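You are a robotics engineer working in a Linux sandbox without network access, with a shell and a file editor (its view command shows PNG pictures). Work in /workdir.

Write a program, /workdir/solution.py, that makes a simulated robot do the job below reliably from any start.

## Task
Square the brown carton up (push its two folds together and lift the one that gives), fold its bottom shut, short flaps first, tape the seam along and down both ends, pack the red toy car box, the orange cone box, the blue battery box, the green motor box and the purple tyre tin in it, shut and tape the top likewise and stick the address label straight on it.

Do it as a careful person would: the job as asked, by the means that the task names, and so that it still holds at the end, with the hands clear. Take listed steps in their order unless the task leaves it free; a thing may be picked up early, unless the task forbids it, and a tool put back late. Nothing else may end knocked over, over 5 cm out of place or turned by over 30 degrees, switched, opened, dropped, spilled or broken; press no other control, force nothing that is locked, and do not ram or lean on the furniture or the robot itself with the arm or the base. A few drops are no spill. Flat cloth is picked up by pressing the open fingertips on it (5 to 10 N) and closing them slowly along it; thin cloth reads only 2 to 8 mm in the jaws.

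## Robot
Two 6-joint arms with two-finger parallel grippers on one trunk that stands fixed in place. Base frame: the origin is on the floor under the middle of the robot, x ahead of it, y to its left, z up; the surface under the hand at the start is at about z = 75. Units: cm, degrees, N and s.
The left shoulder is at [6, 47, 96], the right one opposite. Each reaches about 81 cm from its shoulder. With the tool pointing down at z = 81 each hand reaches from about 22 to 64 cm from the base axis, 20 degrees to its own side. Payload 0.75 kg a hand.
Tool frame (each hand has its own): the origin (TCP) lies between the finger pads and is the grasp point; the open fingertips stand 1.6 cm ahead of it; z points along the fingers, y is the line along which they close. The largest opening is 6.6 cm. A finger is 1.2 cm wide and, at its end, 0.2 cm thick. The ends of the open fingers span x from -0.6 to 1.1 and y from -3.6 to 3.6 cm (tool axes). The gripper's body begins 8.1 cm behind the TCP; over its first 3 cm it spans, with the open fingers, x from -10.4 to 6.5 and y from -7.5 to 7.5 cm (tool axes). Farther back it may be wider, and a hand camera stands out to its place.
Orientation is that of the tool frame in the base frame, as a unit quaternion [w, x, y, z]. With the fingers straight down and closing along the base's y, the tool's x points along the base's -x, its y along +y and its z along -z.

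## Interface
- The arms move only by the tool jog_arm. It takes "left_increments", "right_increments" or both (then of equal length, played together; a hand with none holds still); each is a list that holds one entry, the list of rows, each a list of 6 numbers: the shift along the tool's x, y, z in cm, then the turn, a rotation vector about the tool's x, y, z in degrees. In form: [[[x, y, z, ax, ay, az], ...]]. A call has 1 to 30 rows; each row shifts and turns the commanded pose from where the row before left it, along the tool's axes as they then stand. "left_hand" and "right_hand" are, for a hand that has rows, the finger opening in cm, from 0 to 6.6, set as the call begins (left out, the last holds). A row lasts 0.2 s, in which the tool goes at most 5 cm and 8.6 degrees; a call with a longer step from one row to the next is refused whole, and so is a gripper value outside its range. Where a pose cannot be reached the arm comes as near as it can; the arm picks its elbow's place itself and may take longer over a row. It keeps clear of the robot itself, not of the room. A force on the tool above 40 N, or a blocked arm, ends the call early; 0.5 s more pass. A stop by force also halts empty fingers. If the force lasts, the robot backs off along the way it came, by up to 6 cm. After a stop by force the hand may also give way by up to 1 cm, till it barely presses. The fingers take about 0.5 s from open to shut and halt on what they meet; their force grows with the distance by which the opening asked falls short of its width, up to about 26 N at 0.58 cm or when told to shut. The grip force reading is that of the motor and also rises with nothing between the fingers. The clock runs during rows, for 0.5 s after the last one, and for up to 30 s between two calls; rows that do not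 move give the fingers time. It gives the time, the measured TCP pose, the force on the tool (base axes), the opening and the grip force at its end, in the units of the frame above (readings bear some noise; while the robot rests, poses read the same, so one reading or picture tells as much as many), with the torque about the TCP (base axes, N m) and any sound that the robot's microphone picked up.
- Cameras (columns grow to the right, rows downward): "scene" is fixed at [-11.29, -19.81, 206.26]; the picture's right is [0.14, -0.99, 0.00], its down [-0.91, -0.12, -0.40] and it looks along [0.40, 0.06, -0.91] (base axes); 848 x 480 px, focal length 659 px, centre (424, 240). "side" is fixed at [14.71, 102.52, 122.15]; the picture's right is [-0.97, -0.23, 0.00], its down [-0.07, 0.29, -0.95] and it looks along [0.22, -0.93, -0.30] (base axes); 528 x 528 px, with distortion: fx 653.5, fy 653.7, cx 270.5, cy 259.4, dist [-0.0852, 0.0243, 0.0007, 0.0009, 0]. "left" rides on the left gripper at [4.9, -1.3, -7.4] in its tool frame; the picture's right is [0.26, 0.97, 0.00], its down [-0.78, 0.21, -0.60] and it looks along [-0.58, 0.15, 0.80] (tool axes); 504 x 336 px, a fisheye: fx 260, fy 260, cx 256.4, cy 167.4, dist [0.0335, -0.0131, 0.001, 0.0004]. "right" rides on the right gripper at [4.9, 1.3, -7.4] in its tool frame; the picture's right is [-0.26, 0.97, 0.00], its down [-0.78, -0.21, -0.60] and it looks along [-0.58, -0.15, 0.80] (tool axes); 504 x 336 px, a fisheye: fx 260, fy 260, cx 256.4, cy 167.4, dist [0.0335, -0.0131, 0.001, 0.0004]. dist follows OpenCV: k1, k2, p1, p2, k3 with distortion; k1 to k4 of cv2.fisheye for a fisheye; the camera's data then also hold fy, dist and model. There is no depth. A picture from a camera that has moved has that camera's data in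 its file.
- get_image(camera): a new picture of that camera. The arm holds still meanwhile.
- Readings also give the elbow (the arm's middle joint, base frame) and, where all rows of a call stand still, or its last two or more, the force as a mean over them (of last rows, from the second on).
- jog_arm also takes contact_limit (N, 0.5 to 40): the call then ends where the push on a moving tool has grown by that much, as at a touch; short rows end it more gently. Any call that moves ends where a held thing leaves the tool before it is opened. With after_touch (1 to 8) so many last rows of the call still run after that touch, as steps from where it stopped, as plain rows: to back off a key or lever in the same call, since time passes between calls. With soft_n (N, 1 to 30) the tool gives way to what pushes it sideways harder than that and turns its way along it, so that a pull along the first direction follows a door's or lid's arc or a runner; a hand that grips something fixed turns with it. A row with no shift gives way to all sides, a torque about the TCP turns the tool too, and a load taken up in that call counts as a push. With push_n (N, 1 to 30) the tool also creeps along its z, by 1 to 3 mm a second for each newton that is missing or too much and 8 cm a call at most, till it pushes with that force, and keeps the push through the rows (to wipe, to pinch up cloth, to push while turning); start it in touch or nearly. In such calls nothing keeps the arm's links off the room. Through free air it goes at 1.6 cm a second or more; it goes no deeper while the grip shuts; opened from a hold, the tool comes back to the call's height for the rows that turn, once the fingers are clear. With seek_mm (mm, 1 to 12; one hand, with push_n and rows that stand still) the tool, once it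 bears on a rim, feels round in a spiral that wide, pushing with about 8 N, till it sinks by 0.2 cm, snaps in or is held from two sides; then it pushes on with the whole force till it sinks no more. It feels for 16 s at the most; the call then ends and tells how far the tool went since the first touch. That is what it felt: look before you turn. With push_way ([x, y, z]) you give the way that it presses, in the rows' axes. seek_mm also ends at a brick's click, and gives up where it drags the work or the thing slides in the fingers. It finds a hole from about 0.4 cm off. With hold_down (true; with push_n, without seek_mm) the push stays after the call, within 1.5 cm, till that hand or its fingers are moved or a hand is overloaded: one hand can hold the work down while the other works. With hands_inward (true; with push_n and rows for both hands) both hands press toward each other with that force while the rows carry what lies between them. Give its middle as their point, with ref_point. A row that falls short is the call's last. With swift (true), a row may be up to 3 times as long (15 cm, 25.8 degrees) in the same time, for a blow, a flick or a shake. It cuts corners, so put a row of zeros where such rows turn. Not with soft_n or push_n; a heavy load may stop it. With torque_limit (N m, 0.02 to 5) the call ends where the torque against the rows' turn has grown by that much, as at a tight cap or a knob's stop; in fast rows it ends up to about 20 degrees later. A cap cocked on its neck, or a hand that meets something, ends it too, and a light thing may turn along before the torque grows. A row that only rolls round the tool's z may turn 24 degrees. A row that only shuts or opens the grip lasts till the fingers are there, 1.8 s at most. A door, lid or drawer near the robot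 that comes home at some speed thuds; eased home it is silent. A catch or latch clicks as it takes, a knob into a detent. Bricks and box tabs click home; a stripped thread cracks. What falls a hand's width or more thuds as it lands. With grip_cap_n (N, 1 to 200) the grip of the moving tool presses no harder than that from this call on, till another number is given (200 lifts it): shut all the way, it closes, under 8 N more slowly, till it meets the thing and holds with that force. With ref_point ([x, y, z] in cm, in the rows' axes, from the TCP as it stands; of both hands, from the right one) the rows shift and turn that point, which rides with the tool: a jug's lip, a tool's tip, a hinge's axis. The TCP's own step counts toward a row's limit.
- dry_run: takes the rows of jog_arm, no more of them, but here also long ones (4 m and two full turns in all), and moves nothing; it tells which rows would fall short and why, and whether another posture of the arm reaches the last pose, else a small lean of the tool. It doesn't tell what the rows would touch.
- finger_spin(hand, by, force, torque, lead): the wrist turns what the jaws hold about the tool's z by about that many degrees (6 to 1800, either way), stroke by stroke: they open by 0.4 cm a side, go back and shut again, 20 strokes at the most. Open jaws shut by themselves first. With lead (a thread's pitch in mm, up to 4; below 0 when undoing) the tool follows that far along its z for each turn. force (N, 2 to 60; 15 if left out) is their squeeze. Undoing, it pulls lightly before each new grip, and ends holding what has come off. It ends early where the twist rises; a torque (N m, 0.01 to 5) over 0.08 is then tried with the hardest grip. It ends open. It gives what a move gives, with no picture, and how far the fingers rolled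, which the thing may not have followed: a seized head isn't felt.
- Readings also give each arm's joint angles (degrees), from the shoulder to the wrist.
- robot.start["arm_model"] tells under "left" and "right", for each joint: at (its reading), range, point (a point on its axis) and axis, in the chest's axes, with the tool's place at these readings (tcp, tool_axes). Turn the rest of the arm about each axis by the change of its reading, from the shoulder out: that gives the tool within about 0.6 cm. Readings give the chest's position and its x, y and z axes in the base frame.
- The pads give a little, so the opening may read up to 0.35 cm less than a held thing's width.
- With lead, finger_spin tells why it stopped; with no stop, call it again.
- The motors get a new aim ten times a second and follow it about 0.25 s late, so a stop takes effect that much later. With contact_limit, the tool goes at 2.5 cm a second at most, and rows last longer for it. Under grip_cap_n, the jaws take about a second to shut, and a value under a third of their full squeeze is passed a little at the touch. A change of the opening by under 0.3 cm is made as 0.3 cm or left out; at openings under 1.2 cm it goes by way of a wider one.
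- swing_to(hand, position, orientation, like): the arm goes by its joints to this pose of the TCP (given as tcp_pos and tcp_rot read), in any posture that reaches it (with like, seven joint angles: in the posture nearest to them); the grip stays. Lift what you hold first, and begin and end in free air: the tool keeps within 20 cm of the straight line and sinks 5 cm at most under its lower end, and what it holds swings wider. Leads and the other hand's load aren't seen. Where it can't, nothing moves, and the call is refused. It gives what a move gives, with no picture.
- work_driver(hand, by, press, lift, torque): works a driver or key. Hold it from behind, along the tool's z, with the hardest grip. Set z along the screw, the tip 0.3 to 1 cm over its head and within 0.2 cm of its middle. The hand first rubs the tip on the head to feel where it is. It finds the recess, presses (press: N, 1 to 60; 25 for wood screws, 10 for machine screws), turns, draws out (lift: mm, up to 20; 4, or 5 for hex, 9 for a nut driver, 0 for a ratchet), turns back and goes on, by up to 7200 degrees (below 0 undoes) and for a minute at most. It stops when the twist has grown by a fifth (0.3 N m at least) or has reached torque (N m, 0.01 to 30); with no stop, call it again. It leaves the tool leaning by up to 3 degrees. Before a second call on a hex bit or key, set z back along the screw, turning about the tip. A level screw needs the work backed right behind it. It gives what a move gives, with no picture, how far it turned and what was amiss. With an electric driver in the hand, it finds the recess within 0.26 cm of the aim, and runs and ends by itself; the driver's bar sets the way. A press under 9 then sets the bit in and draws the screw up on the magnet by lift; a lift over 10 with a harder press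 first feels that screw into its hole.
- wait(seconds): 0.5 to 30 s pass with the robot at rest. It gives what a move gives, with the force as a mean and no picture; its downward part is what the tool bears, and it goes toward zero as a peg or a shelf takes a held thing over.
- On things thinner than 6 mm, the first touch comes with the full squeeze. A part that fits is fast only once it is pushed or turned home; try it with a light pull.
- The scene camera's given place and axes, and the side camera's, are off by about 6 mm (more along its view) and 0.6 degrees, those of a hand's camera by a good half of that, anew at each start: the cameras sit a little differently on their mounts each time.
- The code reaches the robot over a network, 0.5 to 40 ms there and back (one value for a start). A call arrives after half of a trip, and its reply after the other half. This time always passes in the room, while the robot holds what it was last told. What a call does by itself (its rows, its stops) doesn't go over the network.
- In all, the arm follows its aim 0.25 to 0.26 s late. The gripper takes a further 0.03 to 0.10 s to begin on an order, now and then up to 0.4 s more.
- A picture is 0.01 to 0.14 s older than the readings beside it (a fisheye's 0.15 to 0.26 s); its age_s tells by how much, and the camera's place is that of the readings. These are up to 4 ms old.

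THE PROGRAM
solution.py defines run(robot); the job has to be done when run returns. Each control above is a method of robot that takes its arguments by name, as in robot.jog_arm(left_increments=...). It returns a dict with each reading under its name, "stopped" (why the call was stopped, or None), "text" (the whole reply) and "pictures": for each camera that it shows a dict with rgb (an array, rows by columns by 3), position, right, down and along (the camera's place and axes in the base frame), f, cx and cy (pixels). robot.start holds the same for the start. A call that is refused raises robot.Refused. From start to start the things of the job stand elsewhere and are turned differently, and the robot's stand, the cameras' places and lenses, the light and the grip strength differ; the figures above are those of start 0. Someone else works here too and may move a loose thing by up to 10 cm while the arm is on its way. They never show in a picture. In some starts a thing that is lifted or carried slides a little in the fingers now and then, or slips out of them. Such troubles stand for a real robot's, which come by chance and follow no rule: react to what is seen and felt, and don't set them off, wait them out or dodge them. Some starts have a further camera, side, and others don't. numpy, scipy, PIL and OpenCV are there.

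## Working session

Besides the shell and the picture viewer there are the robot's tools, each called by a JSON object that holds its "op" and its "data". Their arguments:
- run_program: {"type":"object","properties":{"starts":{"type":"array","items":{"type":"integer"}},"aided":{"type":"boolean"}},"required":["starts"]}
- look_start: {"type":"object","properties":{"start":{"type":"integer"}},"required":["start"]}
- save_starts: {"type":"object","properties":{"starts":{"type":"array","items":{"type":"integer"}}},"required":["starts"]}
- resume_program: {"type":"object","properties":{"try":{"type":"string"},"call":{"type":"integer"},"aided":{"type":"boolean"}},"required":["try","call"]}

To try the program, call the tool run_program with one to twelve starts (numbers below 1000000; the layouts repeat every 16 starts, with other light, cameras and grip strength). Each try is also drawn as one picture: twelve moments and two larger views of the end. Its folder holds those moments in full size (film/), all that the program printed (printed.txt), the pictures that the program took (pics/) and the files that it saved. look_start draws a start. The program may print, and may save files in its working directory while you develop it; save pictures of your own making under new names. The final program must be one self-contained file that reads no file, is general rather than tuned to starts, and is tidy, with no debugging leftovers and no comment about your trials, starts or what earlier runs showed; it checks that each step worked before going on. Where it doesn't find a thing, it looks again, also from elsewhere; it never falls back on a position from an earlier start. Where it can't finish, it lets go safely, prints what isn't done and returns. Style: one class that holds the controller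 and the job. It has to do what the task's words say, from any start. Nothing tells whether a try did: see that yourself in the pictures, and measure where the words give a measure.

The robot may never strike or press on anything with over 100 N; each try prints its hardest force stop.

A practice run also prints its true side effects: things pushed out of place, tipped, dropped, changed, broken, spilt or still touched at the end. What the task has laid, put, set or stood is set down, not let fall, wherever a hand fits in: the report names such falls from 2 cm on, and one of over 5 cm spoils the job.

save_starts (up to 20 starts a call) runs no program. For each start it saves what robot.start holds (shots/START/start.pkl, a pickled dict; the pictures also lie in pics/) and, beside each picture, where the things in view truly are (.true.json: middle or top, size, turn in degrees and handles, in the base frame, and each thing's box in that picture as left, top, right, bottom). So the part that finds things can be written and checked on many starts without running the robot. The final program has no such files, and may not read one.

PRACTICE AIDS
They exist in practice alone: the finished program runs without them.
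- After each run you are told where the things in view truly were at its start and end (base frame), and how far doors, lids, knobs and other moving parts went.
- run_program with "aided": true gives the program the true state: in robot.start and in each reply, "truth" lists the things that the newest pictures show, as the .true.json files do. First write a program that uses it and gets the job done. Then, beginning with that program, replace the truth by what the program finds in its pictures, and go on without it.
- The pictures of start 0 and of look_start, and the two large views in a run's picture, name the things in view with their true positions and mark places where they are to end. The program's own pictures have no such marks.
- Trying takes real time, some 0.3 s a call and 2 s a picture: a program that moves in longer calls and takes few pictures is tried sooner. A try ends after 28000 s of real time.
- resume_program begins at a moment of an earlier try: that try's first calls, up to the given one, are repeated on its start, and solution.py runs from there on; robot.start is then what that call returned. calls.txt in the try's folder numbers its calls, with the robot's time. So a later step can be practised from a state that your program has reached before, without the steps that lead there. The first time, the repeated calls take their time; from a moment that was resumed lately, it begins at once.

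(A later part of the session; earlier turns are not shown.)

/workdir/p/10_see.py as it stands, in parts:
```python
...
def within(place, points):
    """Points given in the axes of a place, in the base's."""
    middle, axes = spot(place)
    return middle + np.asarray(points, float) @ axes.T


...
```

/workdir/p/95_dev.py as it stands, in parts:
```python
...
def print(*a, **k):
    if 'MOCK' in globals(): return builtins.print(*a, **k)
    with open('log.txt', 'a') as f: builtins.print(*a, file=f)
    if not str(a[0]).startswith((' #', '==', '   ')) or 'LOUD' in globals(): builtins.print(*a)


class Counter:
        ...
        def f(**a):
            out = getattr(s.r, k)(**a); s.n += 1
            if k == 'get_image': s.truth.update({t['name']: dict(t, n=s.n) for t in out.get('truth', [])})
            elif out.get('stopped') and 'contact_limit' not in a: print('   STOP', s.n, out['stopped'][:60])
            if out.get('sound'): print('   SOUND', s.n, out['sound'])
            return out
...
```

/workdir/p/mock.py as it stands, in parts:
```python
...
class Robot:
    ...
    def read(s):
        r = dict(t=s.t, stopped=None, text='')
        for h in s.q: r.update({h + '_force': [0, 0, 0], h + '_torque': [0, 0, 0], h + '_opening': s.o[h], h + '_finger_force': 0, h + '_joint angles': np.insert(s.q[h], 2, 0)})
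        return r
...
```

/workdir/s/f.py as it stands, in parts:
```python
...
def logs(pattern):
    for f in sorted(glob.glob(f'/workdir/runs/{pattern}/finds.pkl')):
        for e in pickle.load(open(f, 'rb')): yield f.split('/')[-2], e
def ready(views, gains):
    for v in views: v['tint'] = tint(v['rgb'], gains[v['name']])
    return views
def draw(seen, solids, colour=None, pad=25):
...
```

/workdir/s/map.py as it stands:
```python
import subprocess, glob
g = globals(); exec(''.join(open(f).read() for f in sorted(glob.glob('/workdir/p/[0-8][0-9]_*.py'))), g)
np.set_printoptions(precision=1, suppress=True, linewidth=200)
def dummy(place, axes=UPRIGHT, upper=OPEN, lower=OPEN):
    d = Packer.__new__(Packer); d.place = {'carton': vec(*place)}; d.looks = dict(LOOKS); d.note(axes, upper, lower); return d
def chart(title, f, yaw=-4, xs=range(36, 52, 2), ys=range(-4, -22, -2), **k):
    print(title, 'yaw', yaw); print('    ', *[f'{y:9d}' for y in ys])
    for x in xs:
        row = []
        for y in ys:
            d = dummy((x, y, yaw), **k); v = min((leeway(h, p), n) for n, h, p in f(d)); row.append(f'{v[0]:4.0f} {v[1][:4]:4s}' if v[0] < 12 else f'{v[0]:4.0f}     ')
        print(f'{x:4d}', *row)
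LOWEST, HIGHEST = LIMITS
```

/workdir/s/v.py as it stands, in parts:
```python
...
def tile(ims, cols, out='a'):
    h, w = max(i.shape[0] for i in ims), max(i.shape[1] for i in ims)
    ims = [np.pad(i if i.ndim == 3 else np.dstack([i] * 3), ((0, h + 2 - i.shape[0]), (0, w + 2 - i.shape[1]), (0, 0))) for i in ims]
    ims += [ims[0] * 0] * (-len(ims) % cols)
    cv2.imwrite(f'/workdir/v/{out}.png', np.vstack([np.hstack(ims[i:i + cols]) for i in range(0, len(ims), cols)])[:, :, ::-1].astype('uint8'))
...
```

{"op": "run_program", "data": {"starts": [0,1,2,3,4,5,6,7], "aided": true}}

```text
start 0: the program ran to its end; ended at 205 s after 107 calls; force stops 0; side effects: none; picture: runs/087_start0/film.png
truly, at the start (base frame, cm): brown carton middle [42.5, -19.2, 75.2], turned -86.0 degrees; red toy car box middle [32.7, 14.3, 77.2], turned -90.0 degrees; brown carton inside top [38.1, -19.5, 82.8], turned -86.0 degrees; orange cone box middle [40.1, 14.7, 77.0], turned -90.0 degrees; blue battery box middle [47.0, 11.5, 77.2], turned -90.0 degrees; green motor box middle [41.1, 3.5, 76.9], turned -90.0 degrees; purple tyre tin middle [33.1, 3.1, 77.2], turned -90.0 degrees; address label middle [62.0, 3.2, 82.5], turned -94.0 degrees; brown carton left bottom flap middle [33.8, -16.3, 75.8], turned to 0.0 degrees (shut 90.0, open 0.0); brown carton left wall middle [42.2, -15.7, 75.8], turned to 2.0 degrees (shut 90.0, open 0.0); brown carton front bottom flap middle [33.6, -19.9, 75.2], turned to 0.0 degrees (shut 90.0, open 0.0); brown carton left top flap middle [50.7, -15.0, 75.8], turned to 0.0 degrees (shut 90.0, open 0.0); brown carton front top flap middle [51.4, -18.5, 75.2], turned to 0.0 degrees (shut 90.0, open 0.0); brown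 carton back wall middle [43.7, -34.1, 76.1], turned to 178.0 degrees (shut 90.0, open 0.0); brown carton back bottom flap middle [34.8, -34.8, 76.1], turned to 0.0 degrees (shut 90.0, open 0.0); grey order tray middle [39.5, 9.5, 75.6], turned -90.0 degrees
truly, at the end (base frame, cm): brown carton middle [42.5, -8.7, 87.6], turned 175.0 degrees; red toy car box middle [32.7, 14.3, 77.2], turned -90.0 degrees; brown carton inside top [41.8, -16.4, 92.1], turned 175.0 degrees; orange cone box middle [41.6, 17.3, 77.0], turned -92.0 degrees; blue battery box middle [47.0, 11.5, 77.2], turned -90.0 degrees; green motor box middle [41.1, 3.5, 76.9], turned -90.0 degrees; purple tyre tin middle [33.1, 3.1, 77.2], turned -90.0 degrees; address label middle [62.0, 3.2, 82.5], turned -94.0 degrees; red tape gun middle [43.9, -50.9, 77.9], turned -7.0 degrees; grey order tray middle [39.5, 9.5, 75.6], turned -90.0 degrees; brown carton back bottom flap middle [39.7, -23.9, 96.5], turned to -1.0 degrees (shut 90.0, open 0.0); brown carton front bottom flap middle [42.5, -8.5, 96.5], turned to -2.6 degrees (shut 90.0, open 0.0); brown carton back wall middle [39.7, -23.8, 87.6], turned to 95.6 degrees (shut 90.0, open 0.0); brown carton back top flap middle [39.7, -23.8, 78.8], turned to 0.1 degrees (shut 90.0, open 0.0); brown carton front top flap middle [42.5, -8.8, 78.8], turned to 0.6 degrees (shut 90.0, open 0.0); brown carton right bottom flap middle [30.0, -15.2, 96.1], turned to 0.0 degrees (shut 90.0, open 0.0)
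truly, parts that move: brown carton left bottom flap turns from 90 (shut) to 0 (open) degrees: 0 at the start, 0 to 98.7 on the way, 48.4 at the end; brown carton left wall turns from 90 (shut) to 0 (open) degrees: 2 at the start, 2 to 90.2 on the way, 84.4 at the end; brown carton front bottom flap turns from 90 (shut) to 0 (open) degrees: 0 at the start, -2.6 to 0.1 on the way, -2.6 at the end; brown carton left top flap turns from 90 (shut) to 0 (open) degrees: 0 at the start, 0 to 0 on the way, 0 at the end; brown carton front top flap turns from 90 (shut) to 0 (open) degrees: 0 at the start, 0 to 0.6 on the way, 0.6 at the end; brown carton back wall turns from 90 (shut) to 0 (open) degrees: 178 at the start, 89.9 to 178 on the way, 95.6 at the end; brown carton back bottom flap turns from 90 (shut) to 0 (open) degrees: 0 at the start, -3.3 to 1.9 on the way, -1 at the end; reverse button slides from 0 (shut) to 2 (open) mm: -0 at the start, -0 to -0 on the way, -0 at the end
FAIL fold_shut 107 the left hand cannot reach [ 39. -35.  97.]

start 1: the program ran to its end; ended at 504 s after 295 calls; force stops 1, the hardest at 41 N; side effects: order motor is still touched; parcel front top is still touched; picture: runs/087_start1/film.png
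truly, at the start (base frame, cm): brown carton middle [43.8, -6.8, 75.2], turned -79.0 degrees; red toy car box middle [37.7, 29.3, 77.2], turned -90.0 degrees; brown carton inside top [39.5, -7.7, 82.8], turned -79.0 degrees; orange cone box middle [45.1, 29.7, 77.0], turned -90.0 degrees; blue battery box middle [52.0, 26.5, 77.2], turned -90.0 degrees; green motor box middle [46.1, 18.5, 76.9], turned -90.0 degrees; purple tyre tin middle [38.1, 18.1, 77.2], turned -90.0 degrees; address label middle [65.2, 17.9, 82.5], turned -93.0 degrees; brown carton left bottom flap middle [34.8, -5.0, 75.8], turned to 0.0 degrees (shut 90.0, open 0.0); brown carton front bottom flap middle [35.1, -8.5, 75.2], turned to 0.0 degrees (shut 90.0, open 0.0); brown carton left wall middle [43.2, -3.4, 75.8], turned to 2.0 degrees (shut 90.0, open 0.0); brown carton back bottom flap middle [38.1, -23.2, 76.1], turned to 0.0 degrees (shut 90.0, open 0.0); brown carton back wall middle [46.8, -21.5, 76.1], turned to 178.0 degrees (shut 90.0, open 0.0); brown carton left top flap middle [51.5, -1.7, 75.8], turned to 0.0 degrees (shut 90.0, open 0.0); brown carton right bottom flap middle [39.1, -26.6, 75.4], turned to -0.0 degrees (shut 90.0, open 0.0); brown carton front top flap middle [52.6, -5.1, 75.2], turned to 0.0 degrees (shut 90.0, open 0.0)
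truly, at the end (base frame, cm): brown carton middle [38.7, -10.6, 80.2], turned 0.0 degrees; red toy car box middle [37.7, 29.3, 77.2], turned -90.0 degrees; brown carton inside top [38.7, -18.8, 76.8], turned 0.0 degrees; orange cone box middle [45.1, 29.7, 77.0], turned -90.0 degrees; blue battery box middle [52.0, 26.5, 77.2], turned -90.0 degrees; green motor box middle [42.3, -14.6, 85.4], turned 176.0 degrees; purple tyre tin middle [38.1, 18.1, 77.2], turned -90.0 degrees; address label middle [65.2, 17.9, 82.5], turned -93.0 degrees; brown carton front top flap middle [38.7, -9.4, 89.0], turned to 0.6 degrees (shut 90.0, open 0.0); brown carton right top flap middle [50.2, -16.9, 89.6], turned to 0.0 degrees (shut 90.0, open 0.0); brown carton right wall middle [50.2, -18.1, 81.2], turned to 87.4 degrees (shut 90.0, open 0.0); brown carton back top flap middle [39.4, -24.5, 91.1], turned to 0.2 degrees (shut 90.0, open 0.0); brown carton front bottom flap middle [38.7, -15.0, 75.7], turned to 90.2 degrees (shut 90.0, open 0.0); brown carton right bottom flap middle [46.4, -18.9, 76.6], turned to 89.9 degrees (shut 90.0, open 0.0); brown carton back wall middle [39.4, -25.8, 82.3], turned to 92.6 degrees (shut 90.0, open 0.0); brown carton back bottom flap middle [39.4, -22.7, 76.7], turned to 89.9 degrees (shut 90.0, open 0.0)
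truly, parts that move: brown carton left bottom flap turns from 90 (shut) to 0 (open) degrees: 0 at the start, 0 to 116.1 on the way, 89.9 at the end; brown carton front bottom flap turns from 90 (shut) to 0 (open) degrees: 0 at the start, -3.4 to 90.3 on the way, 90.2 at the end; brown carton left wall turns from 90 (shut) to 0 (open) degrees: 2 at the start, 2 to 91.3 on the way, 87.4 at the end; brown carton back bottom flap turns from 90 (shut) to 0 (open) degrees: 0 at the start, -3.9 to 90.3 on the way, 89.9 at the end; brown carton back wall turns from 90 (shut) to 0 (open) degrees: 178 at the start, 88.8 to 178 on the way, 92.6 at the end; brown carton left top flap turns from 90 (shut) to 0 (open) degrees: 0 at the start, 0 to 0.5 on the way, 0.5 at the end; brown carton right bottom flap turns from 90 (shut) to 0 (open) degrees: -0 at the start, -0 to 109.2 on the way, 89.9 at the end; brown carton front top flap turns from 90 (shut) to 0 (open) degrees: 0 at the start, -0.1 to 1.8 on the way, 0.6 at the end
FAIL pack 295 an arm was stopped on its way

start 2: the program ran to its end; ended at 792 s after 520 calls; force stops 0; side effects: none; picture: runs/087_start2/film.png
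truly, at the start (base frame, cm): brown carton middle [37.9, -3.6, 75.2], turned -80.0 degrees; red toy car box middle [27.7, 29.3, 77.2], turned -90.0 degrees; brown carton inside top [33.5, -4.4, 82.8], turned -80.0 degrees; orange cone box middle [35.1, 29.7, 77.0], turned -90.0 degrees; blue battery box middle [42.0, 26.5, 77.2], turned -90.0 degrees; green motor box middle [36.1, 18.5, 76.9], turned -90.0 degrees; purple tyre tin middle [28.1, 18.1, 77.2], turned -90.0 degrees; address label middle [53.8, 16.8, 82.5], turned -90.0 degrees; grey order tray middle [34.5, 24.5, 75.6], turned -90.0 degrees; brown carton left bottom flap middle [29.0, -1.6, 75.8], turned to 0.0 degrees (shut 90.0, open 0.0); brown carton front bottom flap middle [29.2, -5.1, 75.2], turned to 0.0 degrees (shut 90.0, open 0.0); brown carton left wall middle [37.3, -0.2, 75.8], turned to 2.0 degrees (shut 90.0, open 0.0); label feeder middle [56.4, 16.8, 78.7], turned -90.0 degrees; brown carton left top flap middle [45.7, 1.3, 75.8], turned to 0.0 degrees (shut 90.0, open 0.0); brown carton front top flap middle [46.7, -2.1, 75.2], turned to 0.0 degrees (shut 90.0, open 0.0); brown carton back bottom flap middle [31.7, -19.9, 76.1], turned to 0.0 degrees (shut 90.0, open 0.0)
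truly, at the end (base frame, cm): brown carton middle [36.1, -10.7, 80.3], turned 0.0 degrees; red toy car box middle [25.5, 3.7, 76.8], turned -90.0 degrees; brown carton inside top [36.1, -18.4, 75.8], turned 0.0 degrees; orange cone box middle [39.1, -15.5, 77.3], turned -91.0 degrees; blue battery box middle [33.7, -15.4, 77.4], turned -90.0 degrees; green motor box middle [39.3, -22.9, 77.1], turned 89.0 degrees; purple tyre tin middle [34.1, -22.6, 77.4], turned 98.0 degrees; address label middle [53.8, 16.9, 82.5], turned -90.0 degrees; brown carton front top flap middle [36.1, -10.7, 89.2], turned to -1.4 degrees (shut 90.0, open 0.0); brown carton left wall middle [25.1, -18.5, 80.3], turned to 88.4 degrees (shut 90.0, open 0.0); brown carton left top flap middle [25.2, -18.5, 88.8], turned to 1.1 degrees (shut 90.0, open 0.0); grey order tray middle [34.9, 24.3, 75.6], turned -88.0 degrees; brown carton front bottom flap middle [36.1, -14.5, 75.2], turned to 90.1 degrees (shut 90.0, open 0.0); brown carton left bottom flap middle [29.0, -18.3, 75.6], turned to 89.8 degrees (shut 90.0, open 0.0); brown carton back bottom flap middle [36.5, -22.2, 75.2], turned to 89.8 degrees (shut 90.0, open 0.0); brown carton right bottom flap middle [43.7, -18.4, 75.6], turned to 89.8 degrees (shut 90.0, open 0.0)
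truly, parts that move: brown carton left bottom flap turns from 90 (shut) to 0 (open) degrees: 0 at the start, 0 to 117.3 on the way, 89.8 at the end; brown carton front bottom flap turns from 90 (shut) to 0 (open) degrees: 0 at the start, -3 to 90.3 on the way, 90.1 at the end; brown carton left wall turns from 90 (shut) to 0 (open) degrees: 2 at the start, 2 to 94.9 on the way, 88.4 at the end; brown carton left top flap turns from 90 (shut) to 0 (open) degrees: 0 at the start, 0 to 5.4 on the way, 1.1 at the end; brown carton front top flap turns from 90 (shut) to 0 (open) degrees: 0 at the start, -1.5 to 1.5 on the way, -1.4 at the end; brown carton back bottom flap turns from 90 (shut) to 0 (open) degrees: 0 at the start, -3.3 to 90.3 on the way, 89.8 at the end; brown carton right bottom flap turns from 90 (shut) to 0 (open) degrees: -0 at the start, -0 to 105.3 on the way, 89.8 at the end; brown carton back wall turns from 90 (shut) to 0 (open) degrees: 178 at the start, 85.1 to 178 on the way, 91.6 at the end
FAIL pack 520 an arm was stopped on its way

start 3: the program ran to its end; ended at 497 s after 294 calls; force stops 0; side effects: order motor is still touched; picture: runs/087_start3/film.png
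truly, at the start (base frame, cm): brown carton middle [38.3, -6.0, 75.2], turned -101.0 degrees; red toy car box middle [32.7, 24.3, 77.2], turned -90.0 degrees; brown carton inside top [33.9, -5.2, 82.8], turned -101.0 degrees; orange cone box middle [40.1, 24.7, 77.0], turned -90.0 degrees; blue battery box middle [47.0, 21.5, 77.2], turned -90.0 degrees; green motor box middle [41.1, 13.5, 76.9], turned -90.0 degrees; purple tyre tin middle [33.1, 13.1, 77.2], turned -90.0 degrees; address label middle [59.4, 12.7, 82.5], turned -83.0 degrees; grey order tray middle [39.5, 19.5, 75.6], turned -90.0 degrees; brown carton front bottom flap middle [29.6, -4.3, 75.2], turned to 0.0 degrees (shut 90.0, open 0.0); brown carton left wall middle [39.0, -2.6, 75.8], turned to 2.0 degrees (shut 90.0, open 0.0); brown carton left bottom flap middle [30.6, -0.9, 75.8], turned to 0.0 degrees (shut 90.0, open 0.0); brown carton back wall middle [35.4, -20.7, 76.1], turned to 178.0 degrees (shut 90.0, open 0.0); brown carton back bottom flap middle [26.7, -19.0, 76.1], turned to 0.0 degrees (shut 90.0, open 0.0); brown carton right wall middle [34.7, -24.2, 75.4], turned to 2.0 degrees (shut 90.0, open 0.0); brown carton front top flap middle [47.0, -7.7, 75.2], turned to 0.0 degrees (shut 90.0, open 0.0)
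truly, at the end (base frame, cm): brown carton middle [49.8, 6.4, 76.3], turned 103.0 degrees; red toy car box middle [32.7, 24.4, 77.2], turned -90.0 degrees; brown carton inside top [54.2, 6.7, 84.0], turned 103.0 degrees; orange cone box middle [40.1, 24.8, 77.0], turned -90.0 degrees; blue battery box middle [47.7, 21.7, 77.2], turned -81.0 degrees; green motor box middle [30.1, 5.2, 82.6], turned -90.0 degrees; purple tyre tin middle [32.7, 13.2, 77.2], turned -91.0 degrees; address label middle [59.5, 12.7, 83.4], turned -83.0 degrees; brown carton back top flap middle [41.1, 3.6, 90.5], turned to 13.5 degrees (shut 90.0, open 0.0); brown carton front top flap middle [41.2, 4.3, 76.5], turned to 6.8 degrees (shut 90.0, open 0.0); brown carton right top flap middle [38.9, 14.9, 84.7], turned to 0.0 degrees (shut 90.0, open 0.0); brown carton left top flap middle [44.0, -6.7, 82.8], turned to 1.4 degrees (shut 90.0, open 0.0); grey order tray middle [39.5, 19.6, 75.6], turned -90.0 degrees; brown carton right wall middle [47.2, 16.8, 84.9], turned to 87.8 degrees (shut 90.0, open 0.0); brown carton back wall middle [49.7, 5.5, 91.6], turned to 92.2 degrees (shut 90.0, open 0.0); brown carton left wall middle [52.3, -4.9, 83.0], turned to 87.8 degrees (shut 90.0, open 0.0)
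truly, parts that move: brown carton front bottom flap turns from 90 (shut) to 0 (open) degrees: 0 at the start, -2.8 to 90.3 on the way, 90.2 at the end; brown carton left wall turns from 90 (shut) to 0 (open) degrees: 2 at the start, 2 to 91.5 on the way, 87.8 at the end; brown carton left bottom flap turns from 90 (shut) to 0 (open) degrees: 0 at the start, 0 to 114.1 on the way, 89.9 at the end; brown carton back wall turns from 90 (shut) to 0 (open) degrees: 178 at the start, 88.6 to 178 on the way, 92.2 at the end; brown carton back bottom flap turns from 90 (shut) to 0 (open) degrees: 0 at the start, -3.1 to 90.3 on the way, 89.9 at the end; brown carton right wall turns from 90 (shut) to 0 (open) degrees: 2 at the start, 2 to 91.5 on the way, 87.8 at the end; brown carton front top flap turns from 90 (shut) to 0 (open) degrees: 0 at the start, -1 to 6.9 on the way, 6.8 at the end; brown carton right bottom flap turns from 90 (shut) to 0 (open) degrees: -0 at the start, -0 to 109.2 on the way, 89.9 at the end
FAIL pack 294 the right hand cannot reach [ 44. -13.  98.]

start 4: the program ran to its end; ended at 467 s after 254 calls; force stops 1, the hardest at 44 N; side effects: parcel left is still touched; parcel front bottom is still touched; picture: runs/087_start4/film.png
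truly, at the start (base frame, cm): brown carton middle [38.5, -1.5, 75.2], turned -79.0 degrees; red toy car box middle [41.1, 32.6, 77.2], turned -179.0 degrees; brown carton inside top [34.1, -2.3, 82.8], turned -79.0 degrees; orange cone box middle [41.6, 25.2, 77.0], turned -179.0 degrees; blue battery box middle [38.5, 18.2, 77.2], turned -179.0 degrees; green motor box middle [30.4, 24.0, 76.9], turned -179.0 degrees; purple tyre tin middle [29.9, 32.0, 77.2], turned -179.0 degrees; address label middle [62.0, 12.8, 82.5], turned -97.0 degrees; brown carton left wall middle [37.8, 2.0, 75.8], turned to 2.0 degrees (shut 90.0, open 0.0); brown carton left bottom flap middle [29.5, 0.4, 75.8], turned to 0.0 degrees (shut 90.0, open 0.0); grey order tray middle [36.4, 25.7, 75.6], turned -179.0 degrees; brown carton front bottom flap middle [29.8, -3.2, 75.2], turned to 0.0 degrees (shut 90.0, open 0.0); brown carton left top flap middle [46.1, 3.6, 75.8], turned to 0.0 degrees (shut 90.0, open 0.0); brown carton back wall middle [41.3, -16.2, 76.1], turned to 178.0 degrees (shut 90.0, open 0.0); brown carton front top flap middle [47.2, 0.2, 75.2], turned to 0.0 degrees (shut 90.0, open 0.0); brown carton back bottom flap middle [32.6, -17.9, 76.1], turned to 0.0 degrees (shut 90.0, open 0.0)
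truly, at the end (base frame, cm): brown carton middle [41.6, -8.3, 87.5], turned 170.0 degrees; red toy car box middle [41.1, 32.6, 77.2], turned -179.0 degrees; brown carton inside top [40.2, -15.9, 91.9], turned 170.0 degrees; orange cone box middle [41.6, 25.2, 77.0], turned -179.0 degrees; blue battery box middle [38.5, 18.2, 77.2], turned -179.0 degrees; green motor box middle [30.4, 24.0, 76.9], turned -179.0 degrees; purple tyre tin middle [29.9, 32.0, 77.2], turned -179.0 degrees; address label middle [62.0, 12.8, 82.5], turned -97.0 degrees; brown carton front bottom flap middle [40.9, -12.1, 92.5], turned to 90.3 degrees (shut 90.0, open 0.0); brown carton left wall middle [50.9, -17.8, 87.4], turned to 88.0 degrees (shut 90.0, open 0.0); brown carton left bottom flap middle [47.2, -17.1, 92.1], turned to 90.0 degrees (shut 90.0, open 0.0); brown carton right bottom flap middle [32.6, -14.7, 92.1], turned to 90.0 degrees (shut 90.0, open 0.0); brown carton back wall middle [38.3, -23.3, 87.3], turned to 92.0 degrees (shut 90.0, open 0.0); brown carton back bottom flap middle [39.0, -19.6, 92.4], turned to 89.9 degrees (shut 90.0, open 0.0); brown carton right wall middle [28.9, -13.8, 87.4], turned to 88.0 degrees (shut 90.0, open 0.0); brown carton left top flap middle [50.9, -17.7, 78.9], turned to 0.4 degrees (shut 90.0, open 0.0)
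truly, parts that move: brown carton left wall turns from 90 (shut) to 0 (open) degrees: 2 at the start, 2 to 91.6 on the way, 88 at the end; brown carton left bottom flap turns from 90 (shut) to 0 (open) degrees: 0 at the start, 0 to 110.7 on the way, 90 at the end; brown carton front bottom flap turns from 90 (shut) to 0 (open) degrees: 0 at the start, -3 to 90.3 on the way, 90.3 at the end; brown carton left top flap turns from 90 (shut) to 0 (open) degrees: 0 at the start, 0 to 0.4 on the way, 0.4 at the end; brown carton back wall turns from 90 (shut) to 0 (open) degrees: 178 at the start, 88.4 to 178 on the way, 92 at the end; brown carton front top flap turns from 90 (shut) to 0 (open) degrees: 0 at the start, -3.1 to 1.7 on the way, -3.1 at the end; brown carton back bottom flap turns from 90 (shut) to 0 (open) degrees: 0 at the start, -2.9 to 90.3 on the way, 89.9 at the end; brown carton right bottom flap turns from 90 (shut) to 0 (open) degrees: -0 at the start, -0 to 108.6 on the way, 90 at the end
FAIL tip_forward 254 an arm was stopped on its way

start 5: the program ran to its end; ended at 634 s after 391 calls; force stops 1, the hardest at 60 N; side effects: order cells is still touched; parcel back top is still touched; picture: runs/087_start5/film.png
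truly, at the start (base frame, cm): brown carton middle [46.0, -13.6, 75.2], turned -85.0 degrees; red toy car box middle [37.7, 19.3, 77.2], turned -90.0 degrees; brown carton inside top [41.5, -14.0, 82.8], turned -85.0 degrees; orange cone box middle [45.1, 19.7, 77.0], turned -90.0 degrees; blue battery box middle [52.0, 16.5, 77.2], turned -90.0 degrees; green motor box middle [46.1, 8.5, 76.9], turned -90.0 degrees; purple tyre tin middle [38.1, 8.1, 77.2], turned -90.0 degrees; address label middle [62.8, 7.4, 82.5], turned -91.0 degrees; grey order tray middle [44.5, 14.5, 75.6], turned -90.0 degrees; brown carton left bottom flap middle [37.2, -10.9, 75.8], turned to 0.0 degrees (shut 90.0, open 0.0); brown carton front bottom flap middle [37.1, -14.4, 75.2], turned to 0.0 degrees (shut 90.0, open 0.0); brown carton left wall middle [45.7, -10.1, 75.8], turned to 2.0 degrees (shut 90.0, open 0.0); brown carton back bottom flap middle [38.5, -29.3, 76.1], turned to 0.0 degrees (shut 90.0, open 0.0); label feeder middle [65.4, 7.3, 78.7], turned -91.0 degrees; brown carton right bottom flap middle [39.2, -32.8, 75.4], turned to -0.0 degrees (shut 90.0, open 0.0); brown carton back wall middle [47.3, -28.5, 76.1], turned to 178.0 degrees (shut 90.0, open 0.0)
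truly, at the end (base frame, cm): brown carton middle [44.6, -23.0, 80.2], turned -67.0 degrees; red toy car box middle [37.7, 19.3, 77.2], turned -90.0 degrees; brown carton inside top [37.6, -26.0, 75.8], turned -67.0 degrees; orange cone box middle [45.1, 19.7, 77.0], turned -90.0 degrees; blue battery box middle [36.8, -19.7, 86.3], turned -93.0 degrees; green motor box middle [40.6, -26.9, 77.1], turned 5.0 degrees; purple tyre tin middle [41.5, -22.4, 77.4], turned 28.0 degrees; address label middle [62.8, 7.4, 82.5], turned -91.0 degrees; brown carton left top flap middle [33.4, -16.3, 88.7], turned to 6.6 degrees (shut 90.0, open 0.0); brown carton front top flap middle [44.7, -23.0, 89.1], turned to -0.5 degrees (shut 90.0, open 0.0); brown carton left wall middle [33.2, -15.9, 80.2], turned to 88.4 degrees (shut 90.0, open 0.0); brown carton back top flap middle [30.8, -29.4, 89.1], turned to 1.7 degrees (shut 90.0, open 0.0); brown carton left bottom flap middle [34.8, -19.4, 75.5], turned to 89.7 degrees (shut 90.0, open 0.0); brown carton back wall middle [30.7, -29.4, 80.2], turned to 91.6 degrees (shut 90.0, open 0.0); brown carton front bottom flap middle [41.1, -24.5, 75.2], turned to 90.0 degrees (shut 90.0, open 0.0); brown carton back bottom flap middle [34.2, -27.9, 75.2], turned to 90.0 degrees (shut 90.0, open 0.0)
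truly, parts that move: brown carton left bottom flap turns from 90 (shut) to 0 (open) degrees: 0 at the start, 0 to 113.9 on the way, 89.7 at the end; brown carton front bottom flap turns from 90 (shut) to 0 (open) degrees: 0 at the start, -2.6 to 90.3 on the way, 90 at the end; brown carton left wall turns from 90 (shut) to 0 (open) degrees: 2 at the start, 2 to 93 on the way, 88.4 at the end; brown carton back bottom flap turns from 90 (shut) to 0 (open) degrees: 0 at the start, -3.3 to 90.3 on the way, 90 at the end; brown carton right bottom flap turns from 90 (shut) to 0 (open) degrees: -0 at the start, -0 to 109.2 on the way, 89.7 at the end; brown carton back wall turns from 90 (shut) to 0 (open) degrees: 178 at the start, 87 to 178 on the way, 91.6 at the end; brown carton left top flap turns from 90 (shut) to 0 (open) degrees: 0 at the start, 0 to 10 on the way, 6.6 at the end; brown carton front top flap turns from 90 (shut) to 0 (open) degrees: 0 at the start, -1.5 to 1.9 on the way, -0.5 at the end
FAIL pack 391 an arm was stopped on its way

start 6: the program ran to its end; ended at 413 s after 230 calls; force stops 0; side effects: none; picture: runs/087_start6/film.png
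truly, at the start (base frame, cm): brown carton middle [43.0, -10.9, 75.2], turned -114.0 degrees; red toy car box middle [32.7, 24.3, 77.2], turned -90.0 degrees; brown carton inside top [39.0, -9.1, 82.8], turned -114.0 degrees; orange cone box middle [40.1, 24.7, 77.0], turned -90.0 degrees; blue battery box middle [47.0, 21.5, 77.2], turned -90.0 degrees; green motor box middle [41.1, 13.5, 76.9], turned -90.0 degrees; purple tyre tin middle [33.1, 13.1, 77.2], turned -90.0 degrees; address label middle [58.3, 13.8, 82.5], turned -91.0 degrees; brown carton left bottom flap middle [36.7, -4.3, 75.8], turned to 0.0 degrees (shut 90.0, open 0.0); brown carton front bottom flap middle [34.9, -7.3, 75.2], turned to 0.0 degrees (shut 90.0, open 0.0); brown carton left wall middle [44.4, -7.6, 75.8], turned to 2.0 degrees (shut 90.0, open 0.0); brown carton back bottom flap middle [28.9, -21.1, 76.1], turned to 0.0 degrees (shut 90.0, open 0.0); brown carton back wall middle [37.1, -24.6, 76.1], turned to 178.0 degrees (shut 90.0, open 0.0); brown carton right bottom flap middle [27.9, -24.4, 75.4], turned to -0.0 degrees (shut 90.0, open 0.0); brown carton left top flap middle [52.2, -11.0, 75.8], turned to 0.0 degrees (shut 90.0, open 0.0); brown carton front top flap middle [51.2, -14.4, 75.2], turned to 0.0 degrees (shut 90.0, open 0.0)
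truly, at the end (base frame, cm): brown carton middle [42.6, -4.9, 87.6], turned 169.0 degrees; red toy car box middle [32.7, 24.3, 77.2], turned -90.0 degrees; brown carton inside top [41.1, -12.5, 92.1], turned 169.0 degrees; orange cone box middle [40.1, 24.7, 77.0], turned -90.0 degrees; blue battery box middle [47.0, 21.5, 77.2], turned -90.0 degrees; green motor box middle [41.1, 13.5, 76.9], turned -90.0 degrees; purple tyre tin middle [33.1, 13.1, 77.2], turned -90.0 degrees; address label middle [58.3, 13.8, 82.5], turned -91.0 degrees; red tape gun middle [44.9, -45.2, 77.9], turned -8.0 degrees; grey order tray middle [39.5, 19.5, 75.6], turned -90.0 degrees; brown carton back wall middle [39.2, -19.9, 87.6], turned to 91.9 degrees (shut 90.0, open 0.0); brown carton front bottom flap middle [41.9, -8.7, 92.7], turned to 90.3 degrees (shut 90.0, open 0.0); brown carton back bottom flap middle [40.0, -16.2, 92.7], turned to 90.0 degrees (shut 90.0, open 0.0); brown carton back top flap middle [39.2, -19.9, 78.8], turned to 0.7 degrees (shut 90.0, open 0.0); brown carton front top flap middle [42.6, -5.0, 78.8], turned to 1.4 degrees (shut 90.0, open 0.0); brown carton right bottom flap middle [33.6, -11.2, 92.3], turned to 90.0 degrees (shut 90.0, open 0.0)
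truly, parts that move: brown carton left bottom flap turns from 90 (shut) to 0 (open) degrees: 0 at the start, 0 to 114.5 on the way, 90 at the end; brown carton front bottom flap turns from 90 (shut) to 0 (open) degrees: 0 at the start, -3.2 to 90.3 on the way, 90.3 at the end; brown carton left wall turns from 90 (shut) to 0 (open) degrees: 2 at the start, 2 to 92.9 on the way, 88.1 at the end; brown carton back bottom flap turns from 90 (shut) to 0 (open) degrees: 0 at the start, -1.5 to 90.3 on the way, 90 at the end; brown carton back wall turns from 90 (shut) to 0 (open) degrees: 178 at the start, 87.1 to 178 on the way, 91.9 at the end; brown carton right bottom flap turns from 90 (shut) to 0 (open) degrees: -0 at the start, -0 to 107.7 on the way, 90 at the end; brown carton left top flap turns from 90 (shut) to 0 (open) degrees: 0 at the start, 0 to 0 on the way, 0 at the end; brown carton front top flap turns from 90 (shut) to 0 (open) degrees: 0 at the start, 0 to 1.4 on the way, 1.4 at the end
FAIL tip_forward 230 the left hand cannot reach [32. -3. 92.]

start 7: the program ran to its end; ended at 613 s after 367 calls; force stops 0; side effects: none; picture: runs/087_start7/film.png
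truly, at the start (base frame, cm): brown carton middle [43.2, -3.4, 75.2], turned -74.0 degrees; red toy car box middle [32.9, 17.5, 77.2], turned -9.0 degrees; brown carton inside top [38.9, -4.6, 82.8], turned -74.0 degrees; orange cone box middle [33.7, 24.9, 77.0], turned -9.0 degrees; blue battery box middle [37.9, 31.2, 77.2], turned -9.0 degrees; green motor box middle [44.9, 24.1, 76.9], turned -9.0 degrees; purple tyre tin middle [44.0, 16.2, 77.2], turned -9.0 degrees; address label middle [60.9, 18.4, 82.5], turned -97.0 degrees; grey order tray middle [38.7, 23.5, 75.6], turned -9.0 degrees; remote control middle [61.2, 44.0, 76.3], turned -86.0 degrees; plastic pot plant middle [61.4, 53.4, 82.3], turned -90.0 degrees; brown carton left bottom flap middle [34.1, -2.3, 75.8], turned to 0.0 degrees (shut 90.0, open 0.0); brown carton front bottom flap middle [34.7, -5.8, 75.2], turned to 0.0 degrees (shut 90.0, open 0.0); label feeder middle [63.5, 18.1, 78.7], turned -97.0 degrees; brown carton left wall middle [42.3, 0.0, 75.8], turned to 2.0 degrees (shut 90.0, open 0.0); plush bee middle [71.7, 31.7, 77.8]
truly, at the end (base frame, cm): brown carton middle [39.4, -11.1, 80.3], turned -1.0 degrees; red toy car box middle [32.9, 17.5, 77.2], turned -9.0 degrees; brown carton inside top [39.3, -18.8, 75.8], turned -1.0 degrees; orange cone box middle [33.7, 24.9, 77.0], turned -9.0 degrees; blue battery box middle [37.9, 31.2, 77.2], turned -9.0 degrees; green motor box middle [42.0, -23.3, 77.1], turned 87.0 degrees; purple tyre tin middle [37.0, -23.2, 77.4], turned 92.0 degrees; address label middle [60.9, 18.4, 82.5], turned -97.0 degrees; brown carton back top flap middle [39.5, -26.4, 89.1], turned to 1.2 degrees (shut 90.0, open 0.0); red tape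 gun middle [48.0, -41.1, 77.9], turned -9.0 degrees; brown carton back wall middle [39.5, -26.5, 80.2], turned to 91.2 degrees (shut 90.0, open 0.0); brown carton left top flap middle [28.3, -18.7, 88.8], turned to 0.2 degrees (shut 90.0, open 0.0); brown carton back bottom flap middle [39.5, -22.6, 75.2], turned to 89.8 degrees (shut 90.0, open 0.0); brown carton right top flap middle [50.6, -18.9, 88.8], turned to -0.0 degrees (shut 90.0, open 0.0); brown carton left wall middle [28.3, -18.6, 80.3], turned to 88.8 degrees (shut 90.0, open 0.0); brown carton right wall middle [50.6, -18.9, 80.3], turned to 88.8 degrees (shut 90.0, open 0.0)
truly, parts that move: brown carton left bottom flap turns from 90 (shut) to 0 (open) degrees: 0 at the start, 0 to 114.8 on the way, 89.7 at the end; brown carton front bottom flap turns from 90 (shut) to 0 (open) degrees: 0 at the start, -3.2 to 90.2 on the way, 90 at the end; brown carton left wall turns from 90 (shut) to 0 (open) degrees: 2 at the start, 2 to 92.7 on the way, 88.8 at the end; brown carton back bottom flap turns from 90 (shut) to 0 (open) degrees: 0 at the start, -3 to 90.3 on the way, 89.8 at the end; brown carton right bottom flap turns from 90 (shut) to 0 (open) degrees: -0 at the start, -0 to 107 on the way, 89.7 at the end; brown carton left top flap turns from 90 (shut) to 0 (open) degrees: 0 at the start, 0 to 0.3 on the way, 0.2 at the end; brown carton front top flap turns from 90 (shut) to 0 (open) degrees: 0 at the start, -1.5 to 1.6 on the way, -1.5 at the end; brown carton back wall turns from 90 (shut) to 0 (open) degrees: 178 at the start, 87.3 to 178 on the way, 91.2 at the end
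FAIL pack 367 an arm was stopped on its way
```

```bash
cd /workdir; cat > s/l <<'E'
#!/bin/bash
# l RUN N [WIDTH]: last N log lines, short
tail -n ${2:-8} /workdir/runs/$1*/log.txt | sed -E 's/ (bb|fb|lb|rb)=90//g; s/  +/ /g; s/\[ /[/g; s/ \]/]/g; s/-0\. /0 /g; s/ t90//' | cut -c1-${3:-150}
E
chmod +x s/l; for s in 0 1 2 3; do echo "-- $s"; s/l 087_start$s 7; done
```

```text
-- 0
== lock_square #91 t=172
 #95 taken 0.25 l[0.2 -0.3 0.7] r[-0.1 0.1 -0.1] C[43.1, -15.9, 75.2] -90.0 t1 bb=2 fb=-1 lb=49 lw=86 rw=86 
 #98 carried 0.25 l[0.2 -0.3 0.9] r[0. 0 0.] C[42.5, -8.6, 87.7] 175.0 t89 fb=-3 lb=48 lw=84 rw=84 
== stand_up #101 t=198
 #107 found carton [39.5 -19. 89.4] 3.1 C[42.5, -8.7, 87.6] 175.0 fb=-3
 #107 square [39.4 -18.1 90.5 83.2] l[0 0.1 -0.1] r[-0.1 -0.2 0.1] 
FAIL fold_shut 107 the left hand cannot reach [39. -35. 97.]
-- 1
 #274 down green box 3.4 l[-0.2 0.1 -0.4] r[-0.2 0.1 0.1] C[38.7, -11.3, 80.2] 0.0 ft=1 lw=87 
 #283 found carton [38.9 -22.6 88.5] 3.6 C[38.7, -11.3, 80.2] 0.0 ft=1
 #283 square [37.7 -20.7 86.8 99.8] l[-0.1 0.2 -0.] r[-0.2 0 0.2] 
 #288 found green box [35.2 1.9 -88.5] 0.3 
 #291 gripped green box 3.4 l[0 0.4 -0.2] r[0. 0.1 -0.1] C[38.7, -11.3, 80.2] 0.0 ft=1 lw=87 
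 STOP 295 stopped in row 12 (right hand): the force on the tool passed
FAIL pack 295 an arm was stopped on its way
-- 2
 #493 down red box 3.86 l[-0.1 0.1 -0.] r[-0.2 0.1 0.] C[36.1, -10.7, 80.3] 0.0 bt=-1 ft=-1 lt=1 lw=88 
 #502 found carton [36.4 -18.8 0.4] 0.1 C[36.1, -10.7, 80.3] 0.0 bt=-1 ft=-1 lt=1
 #502 square [36.5 -18.8 -0.1 91.1] l[0.2 0. 0.2] r[-0.2 0. 0.1] 
 #515 found red box [25.9 2.2 -86.9] 0.2 
 #518 gripped red box 3.86 l[0. 0.1 -0.] r[-0.2 0. -0.1] C[36.1, -10.7, 80.3] 0.0 ft=-1 lt=1 lw=88 
 STOP 520 stopped in row 4 (right hand): the held thing left the tool;
FAIL pack 520 an arm was stopped on its way
-- 3
 #271 down green box 3.43 l[-0.1 0.1 -0.] r[-0.1 -0.1 0.1] C[40.7, -1.7, 86.4] -80.0 t92 lt=1 lw=88 
 #280 found carton [40.8 -9.6 6.] 10.0 C[40.7, -1.7, 86.4] -80.0 t92 rw=88
 #280 square [40.8 -9.6 6.1 90.] l[0.2 0.1 0.2] r[-0.1 0 0.2] 
 #285 found green box [30.6 5.2 -90.7] 3.7 
 #289 found green box [30.6 5.2 -93.2] 0.0 
 #292 gripped green box 3.43 l[-0.1 0. 0.] r[-0.3 -0.1 -0.5] C[49.8, 6.4, 76.3] 103.0 t5 bt=14 ft=7 lt=1 lw=88 rw=88 
FAIL pack 294 the right hand cannot reach [44. -13. 98.]
```

```bash
cd /workdir && for s in 4 5 6 7; do echo "-- $s"; s/l 087_start$s 7; done; tail -3 runs/087_start2/calls.txt | cut -c1-300
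```

```text
-- 4
== tape #237 t=427
 #241 laid l[0. 0 0.4] r[-0.1 0. -0.1] C[43.4, -4.4, 87.6] 169.0 lw=88 rw=88 roller[26.4 -25.6 -14.5] lean [56.4 33.6] swing -0.4 off[-19.1 -3.2 -1.3]
== return_gun #244 t=444
 #250 found carton [41.7 -15.7 79.9] 3.9 C[43.4, -4.4, 87.6] 169.0 ft=2
 #250 square [44.9 -12.7 33.8 125.1] l[0.1 0.2 -0.] r[-0.1 0. -0.] 
 STOP 254 stopped in row 2 (left hand): the force on the tool passed i
FAIL tip_forward 254 an arm was stopped on its way
-- 5
 #366 down blue box 3.04 l[-0.1 0. -0.1] r[0 0.1 0.3] C[38.7, -16.2, 80.3] 0.0 bt=1 ft=-2 lw=88 
 #375 found carton [38.9 -24.1 1.8] 0.2 C[38.7, -16.2, 80.3] 0.0 bt=1 ft=-2
 #375 square [38.9 -24.1 0.3 92.1] l[0. 0.1 -0.1] r[0 -0.1 0.4] 
 #384 found blue box [35.6 -3.3 -95.3] 0.4 
 #387 gripped blue box 3.02 l[-0.1 0 -0.1] r[-0.1 0 -0.2] C[44.3, -22.3, 80.2] -60.0 lt=9 lw=88 
 STOP 391 stopped in row 12 (right hand): the force on the tool passed
FAIL pack 391 an arm was stopped on its way
-- 6
 #216 taped l[0 0.1 -0.] r[-0.2 -0.1 0.3] C[42.6, -4.9, 87.6] 169.0 lw=88 rw=88 roller[-8.2 -18.8 10.5] lean [-35.6 25.2] swing 43.8 off[0.9 -1.8 0.]
== tape #217 t=388
 #221 laid l[0.1 0.1 0.6] r[-0.4 -0.1 -0.] C[42.6, -4.9, 87.6] 169.0 lw=88 rw=88 roller[24.2 -35.7 -14.5] lean [88.6 1.4] swing -0.5 off[-19.6 -3.3 -1
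== return_gun #224 t=404
 #230 found carton [41.2 -14.1 40.2] 1.7 C[42.6, -4.9, 87.6] 169.0 ft=1
 #230 square [41.9 -13.2 34.6 117.9] l[-0.1 0 -0.] r[0.2 -0.1 0.2] 
FAIL tip_forward 230 the left hand cannot reach [32. -3. 92.]
-- 7
 #336 square [39.3 -19.1 0.3 91.] l[0.5 -0.2 -0.] r[0.1 0 0.1] 
 #341 found purple tin [29.9 2.1 -80.9] 0.1 
 #344 gripped purple tin 4.74 l[-0.6 0.3 0.2] r[0.2 0 -0.2] C[39.4, -11.2, 80.3] 0.0 ft=-2 lw=89 
 #348 over purple tin 4.74 l[-0.7 0.3 0.2] r[0.1 0 0.] C[39.4, -11.2, 80.2] 0.0 lw=89 
 #350 down purple tin 4.74 l[-0.7 0.3 0.2] r[0.1 -0.1 0.3] C[39.4, -11.1, 80.2] -1.0 lw=89 
 #366 found blue box [37.8 31.3 -11.8] 0.2 
FAIL pack 367 an arm was stopped on its way
518 789.8 s jog_arm
519 789.8 s get_image
520 791.8 s jog_arm
```

```bash
cd /workdir && cat > s/g8.py <<'E'
exec(open('/workdir/s/f.py').read())
import sys
ims=[]
for spec in sys.argv[2:]:
    run,i=spec.split(':'); es=[e for r,e in logs(run) if e[0]==sys.argv[1]]; name,place,looks,views,gains,T=es[int(i)]; ready(views,gains)
    for v in views:
        for c in (None,looks[0]): ims.append(cv2.resize(draw(v,[within(place,p) for p in looks[1]],c),None,fx=.7,fy=.7,interpolation=cv2.INTER_AREA))
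    print(run,{k:np.round(g,2) for k,g in gains.items()})
tile(ims,6)
E
python s/g8.py carton 087_start0:-1 087_start1:-1 087_start4:-1 087_start6:-1
```

```text
087_start0 {'scene': array([1.1, 1. , 1. ]), 'left': array([1.1, 1. , 1. ]), 'right': array([1., 1., 1.])}
087_start1 {'scene': array([1. , 1. , 1.1]), 'left': array([1. , 1. , 1.1]), 'right': array([1. , 1. , 1.1])}
087_start4 {'scene': array([1.1, 1. , 0.9]), 'left': array([1. , 1. , 0.9]), 'right': array([1.1, 1. , 0.9])}
087_start6 {'scene': array([1.1, 1. , 1. ]), 'left': array([1.1, 1. , 0.9]), 'right': array([1.1, 1. , 1. ])}
```

View /workdir/v/a.png

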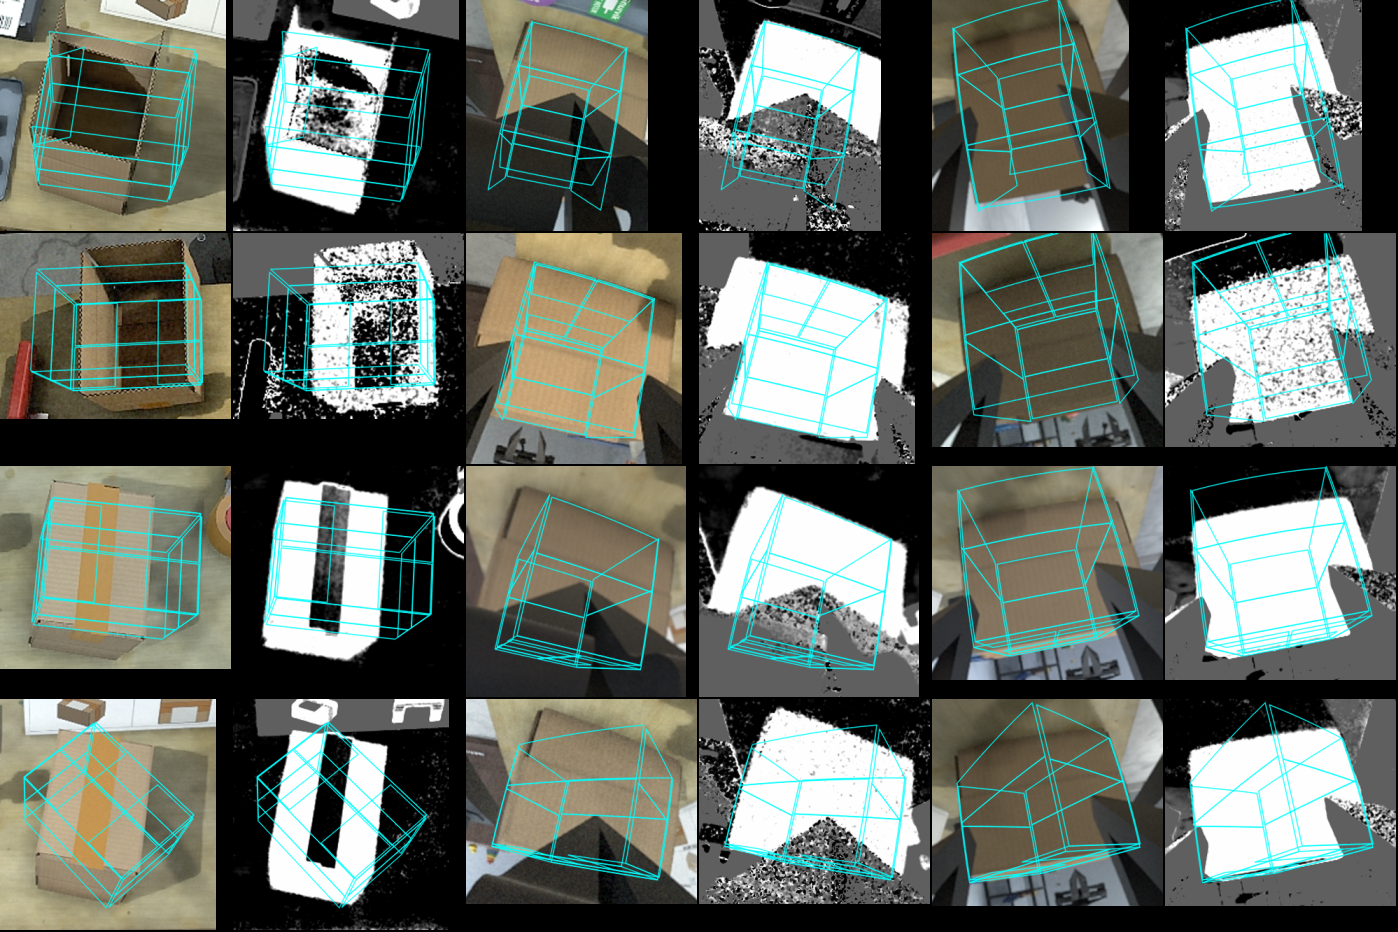

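```bash
cd /workdir && s/l 087_start3 24 | head -16; grep -h "STOP\|SOUND" runs/087*/log.txt; dev/m -r 087_start5 4 340 scene/-4: left/-2: right/-2:
```

```text
== tape #212 t=388
 #216 laid l[0.1 0.1 0.5] r[-0.1 -0.1 0.2] C[41.3, -4.8, 87.6] 172.0 lw=88 rw=88 roller[24.7 -29.3 -14.5] lean [69.6 20.4] swing -0.5 off[-18.4 -3.1 -
== return_gun #219 t=404
 #225 found carton [41.3 -14.5 42.2] 2.5 C[41.3, -4.8, 87.6] 172.0 ft=2
 #225 square [41.7 -12.1 17. 110.3] l[-0.1 0 0.] r[-0.2 0.2 0.] 
 #232 clasped -0.07 1.05 l[-1.1 -0.7 -0.1] r[1.1 -0.9 0.] C[39.7, -6.0, 87.6] -172.0 rw=88 
 #234 tipping l[-0.4 -0.3 0.9] r[0.8 -1. -0.8] C[40.5, -5.7, 93.6] 179.0 t85 rw=88 
 #236 tipped l[1.3 0.5 1.4] r[0.2 -0.5 -0.5] C[42.4, -5.1, 86.2] 86.0 t81 rw=88 
== tip_forward #239 t=432
 #245 found carton [38.6 -9.8 88.4] 3.9 C[41.7, -4.6, 86.4] -91.0 t92
 #245 square [38.9 -8.1 89.6 86.5] l[0 0 0.] r[-0.1 0. -0.1] 
 #248 taken 0.0 l[0 0.1 -0.] r[0.3 0.1 0.1] C[41.2, -1.9, 86.4] -88.0 t92 lw=88 rw=88 
 #251 carried 0.0 l[-0.1 0.1 0.1] r[-0.1 -0.1 0.] C[41.2, -1.9, 86.4] -88.0 t92 rw=88 
== turn_over #254 t=456
 #262 found green box [41.7 13.5 -89.9] 0.1 
 #265 gripped green box 3.43 l[-0.1 0. -0.3] r[-0.1 -0.1 0.1] C[41.2, -1.9, 86.4] -88.0 t92 lw=88 
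   STOP 295 stopped in row 12 (right hand): the force on the tool passed
   STOP 520 stopped in row 4 (right hand): the held thing left the tool;
   STOP 254 stopped in row 2 (left hand): the force on the tool passed i
   STOP 391 stopped in row 12 (right hand): the force on the tool passed
/workdir/runs/087_start5 8 (419, 1360, 3)
```

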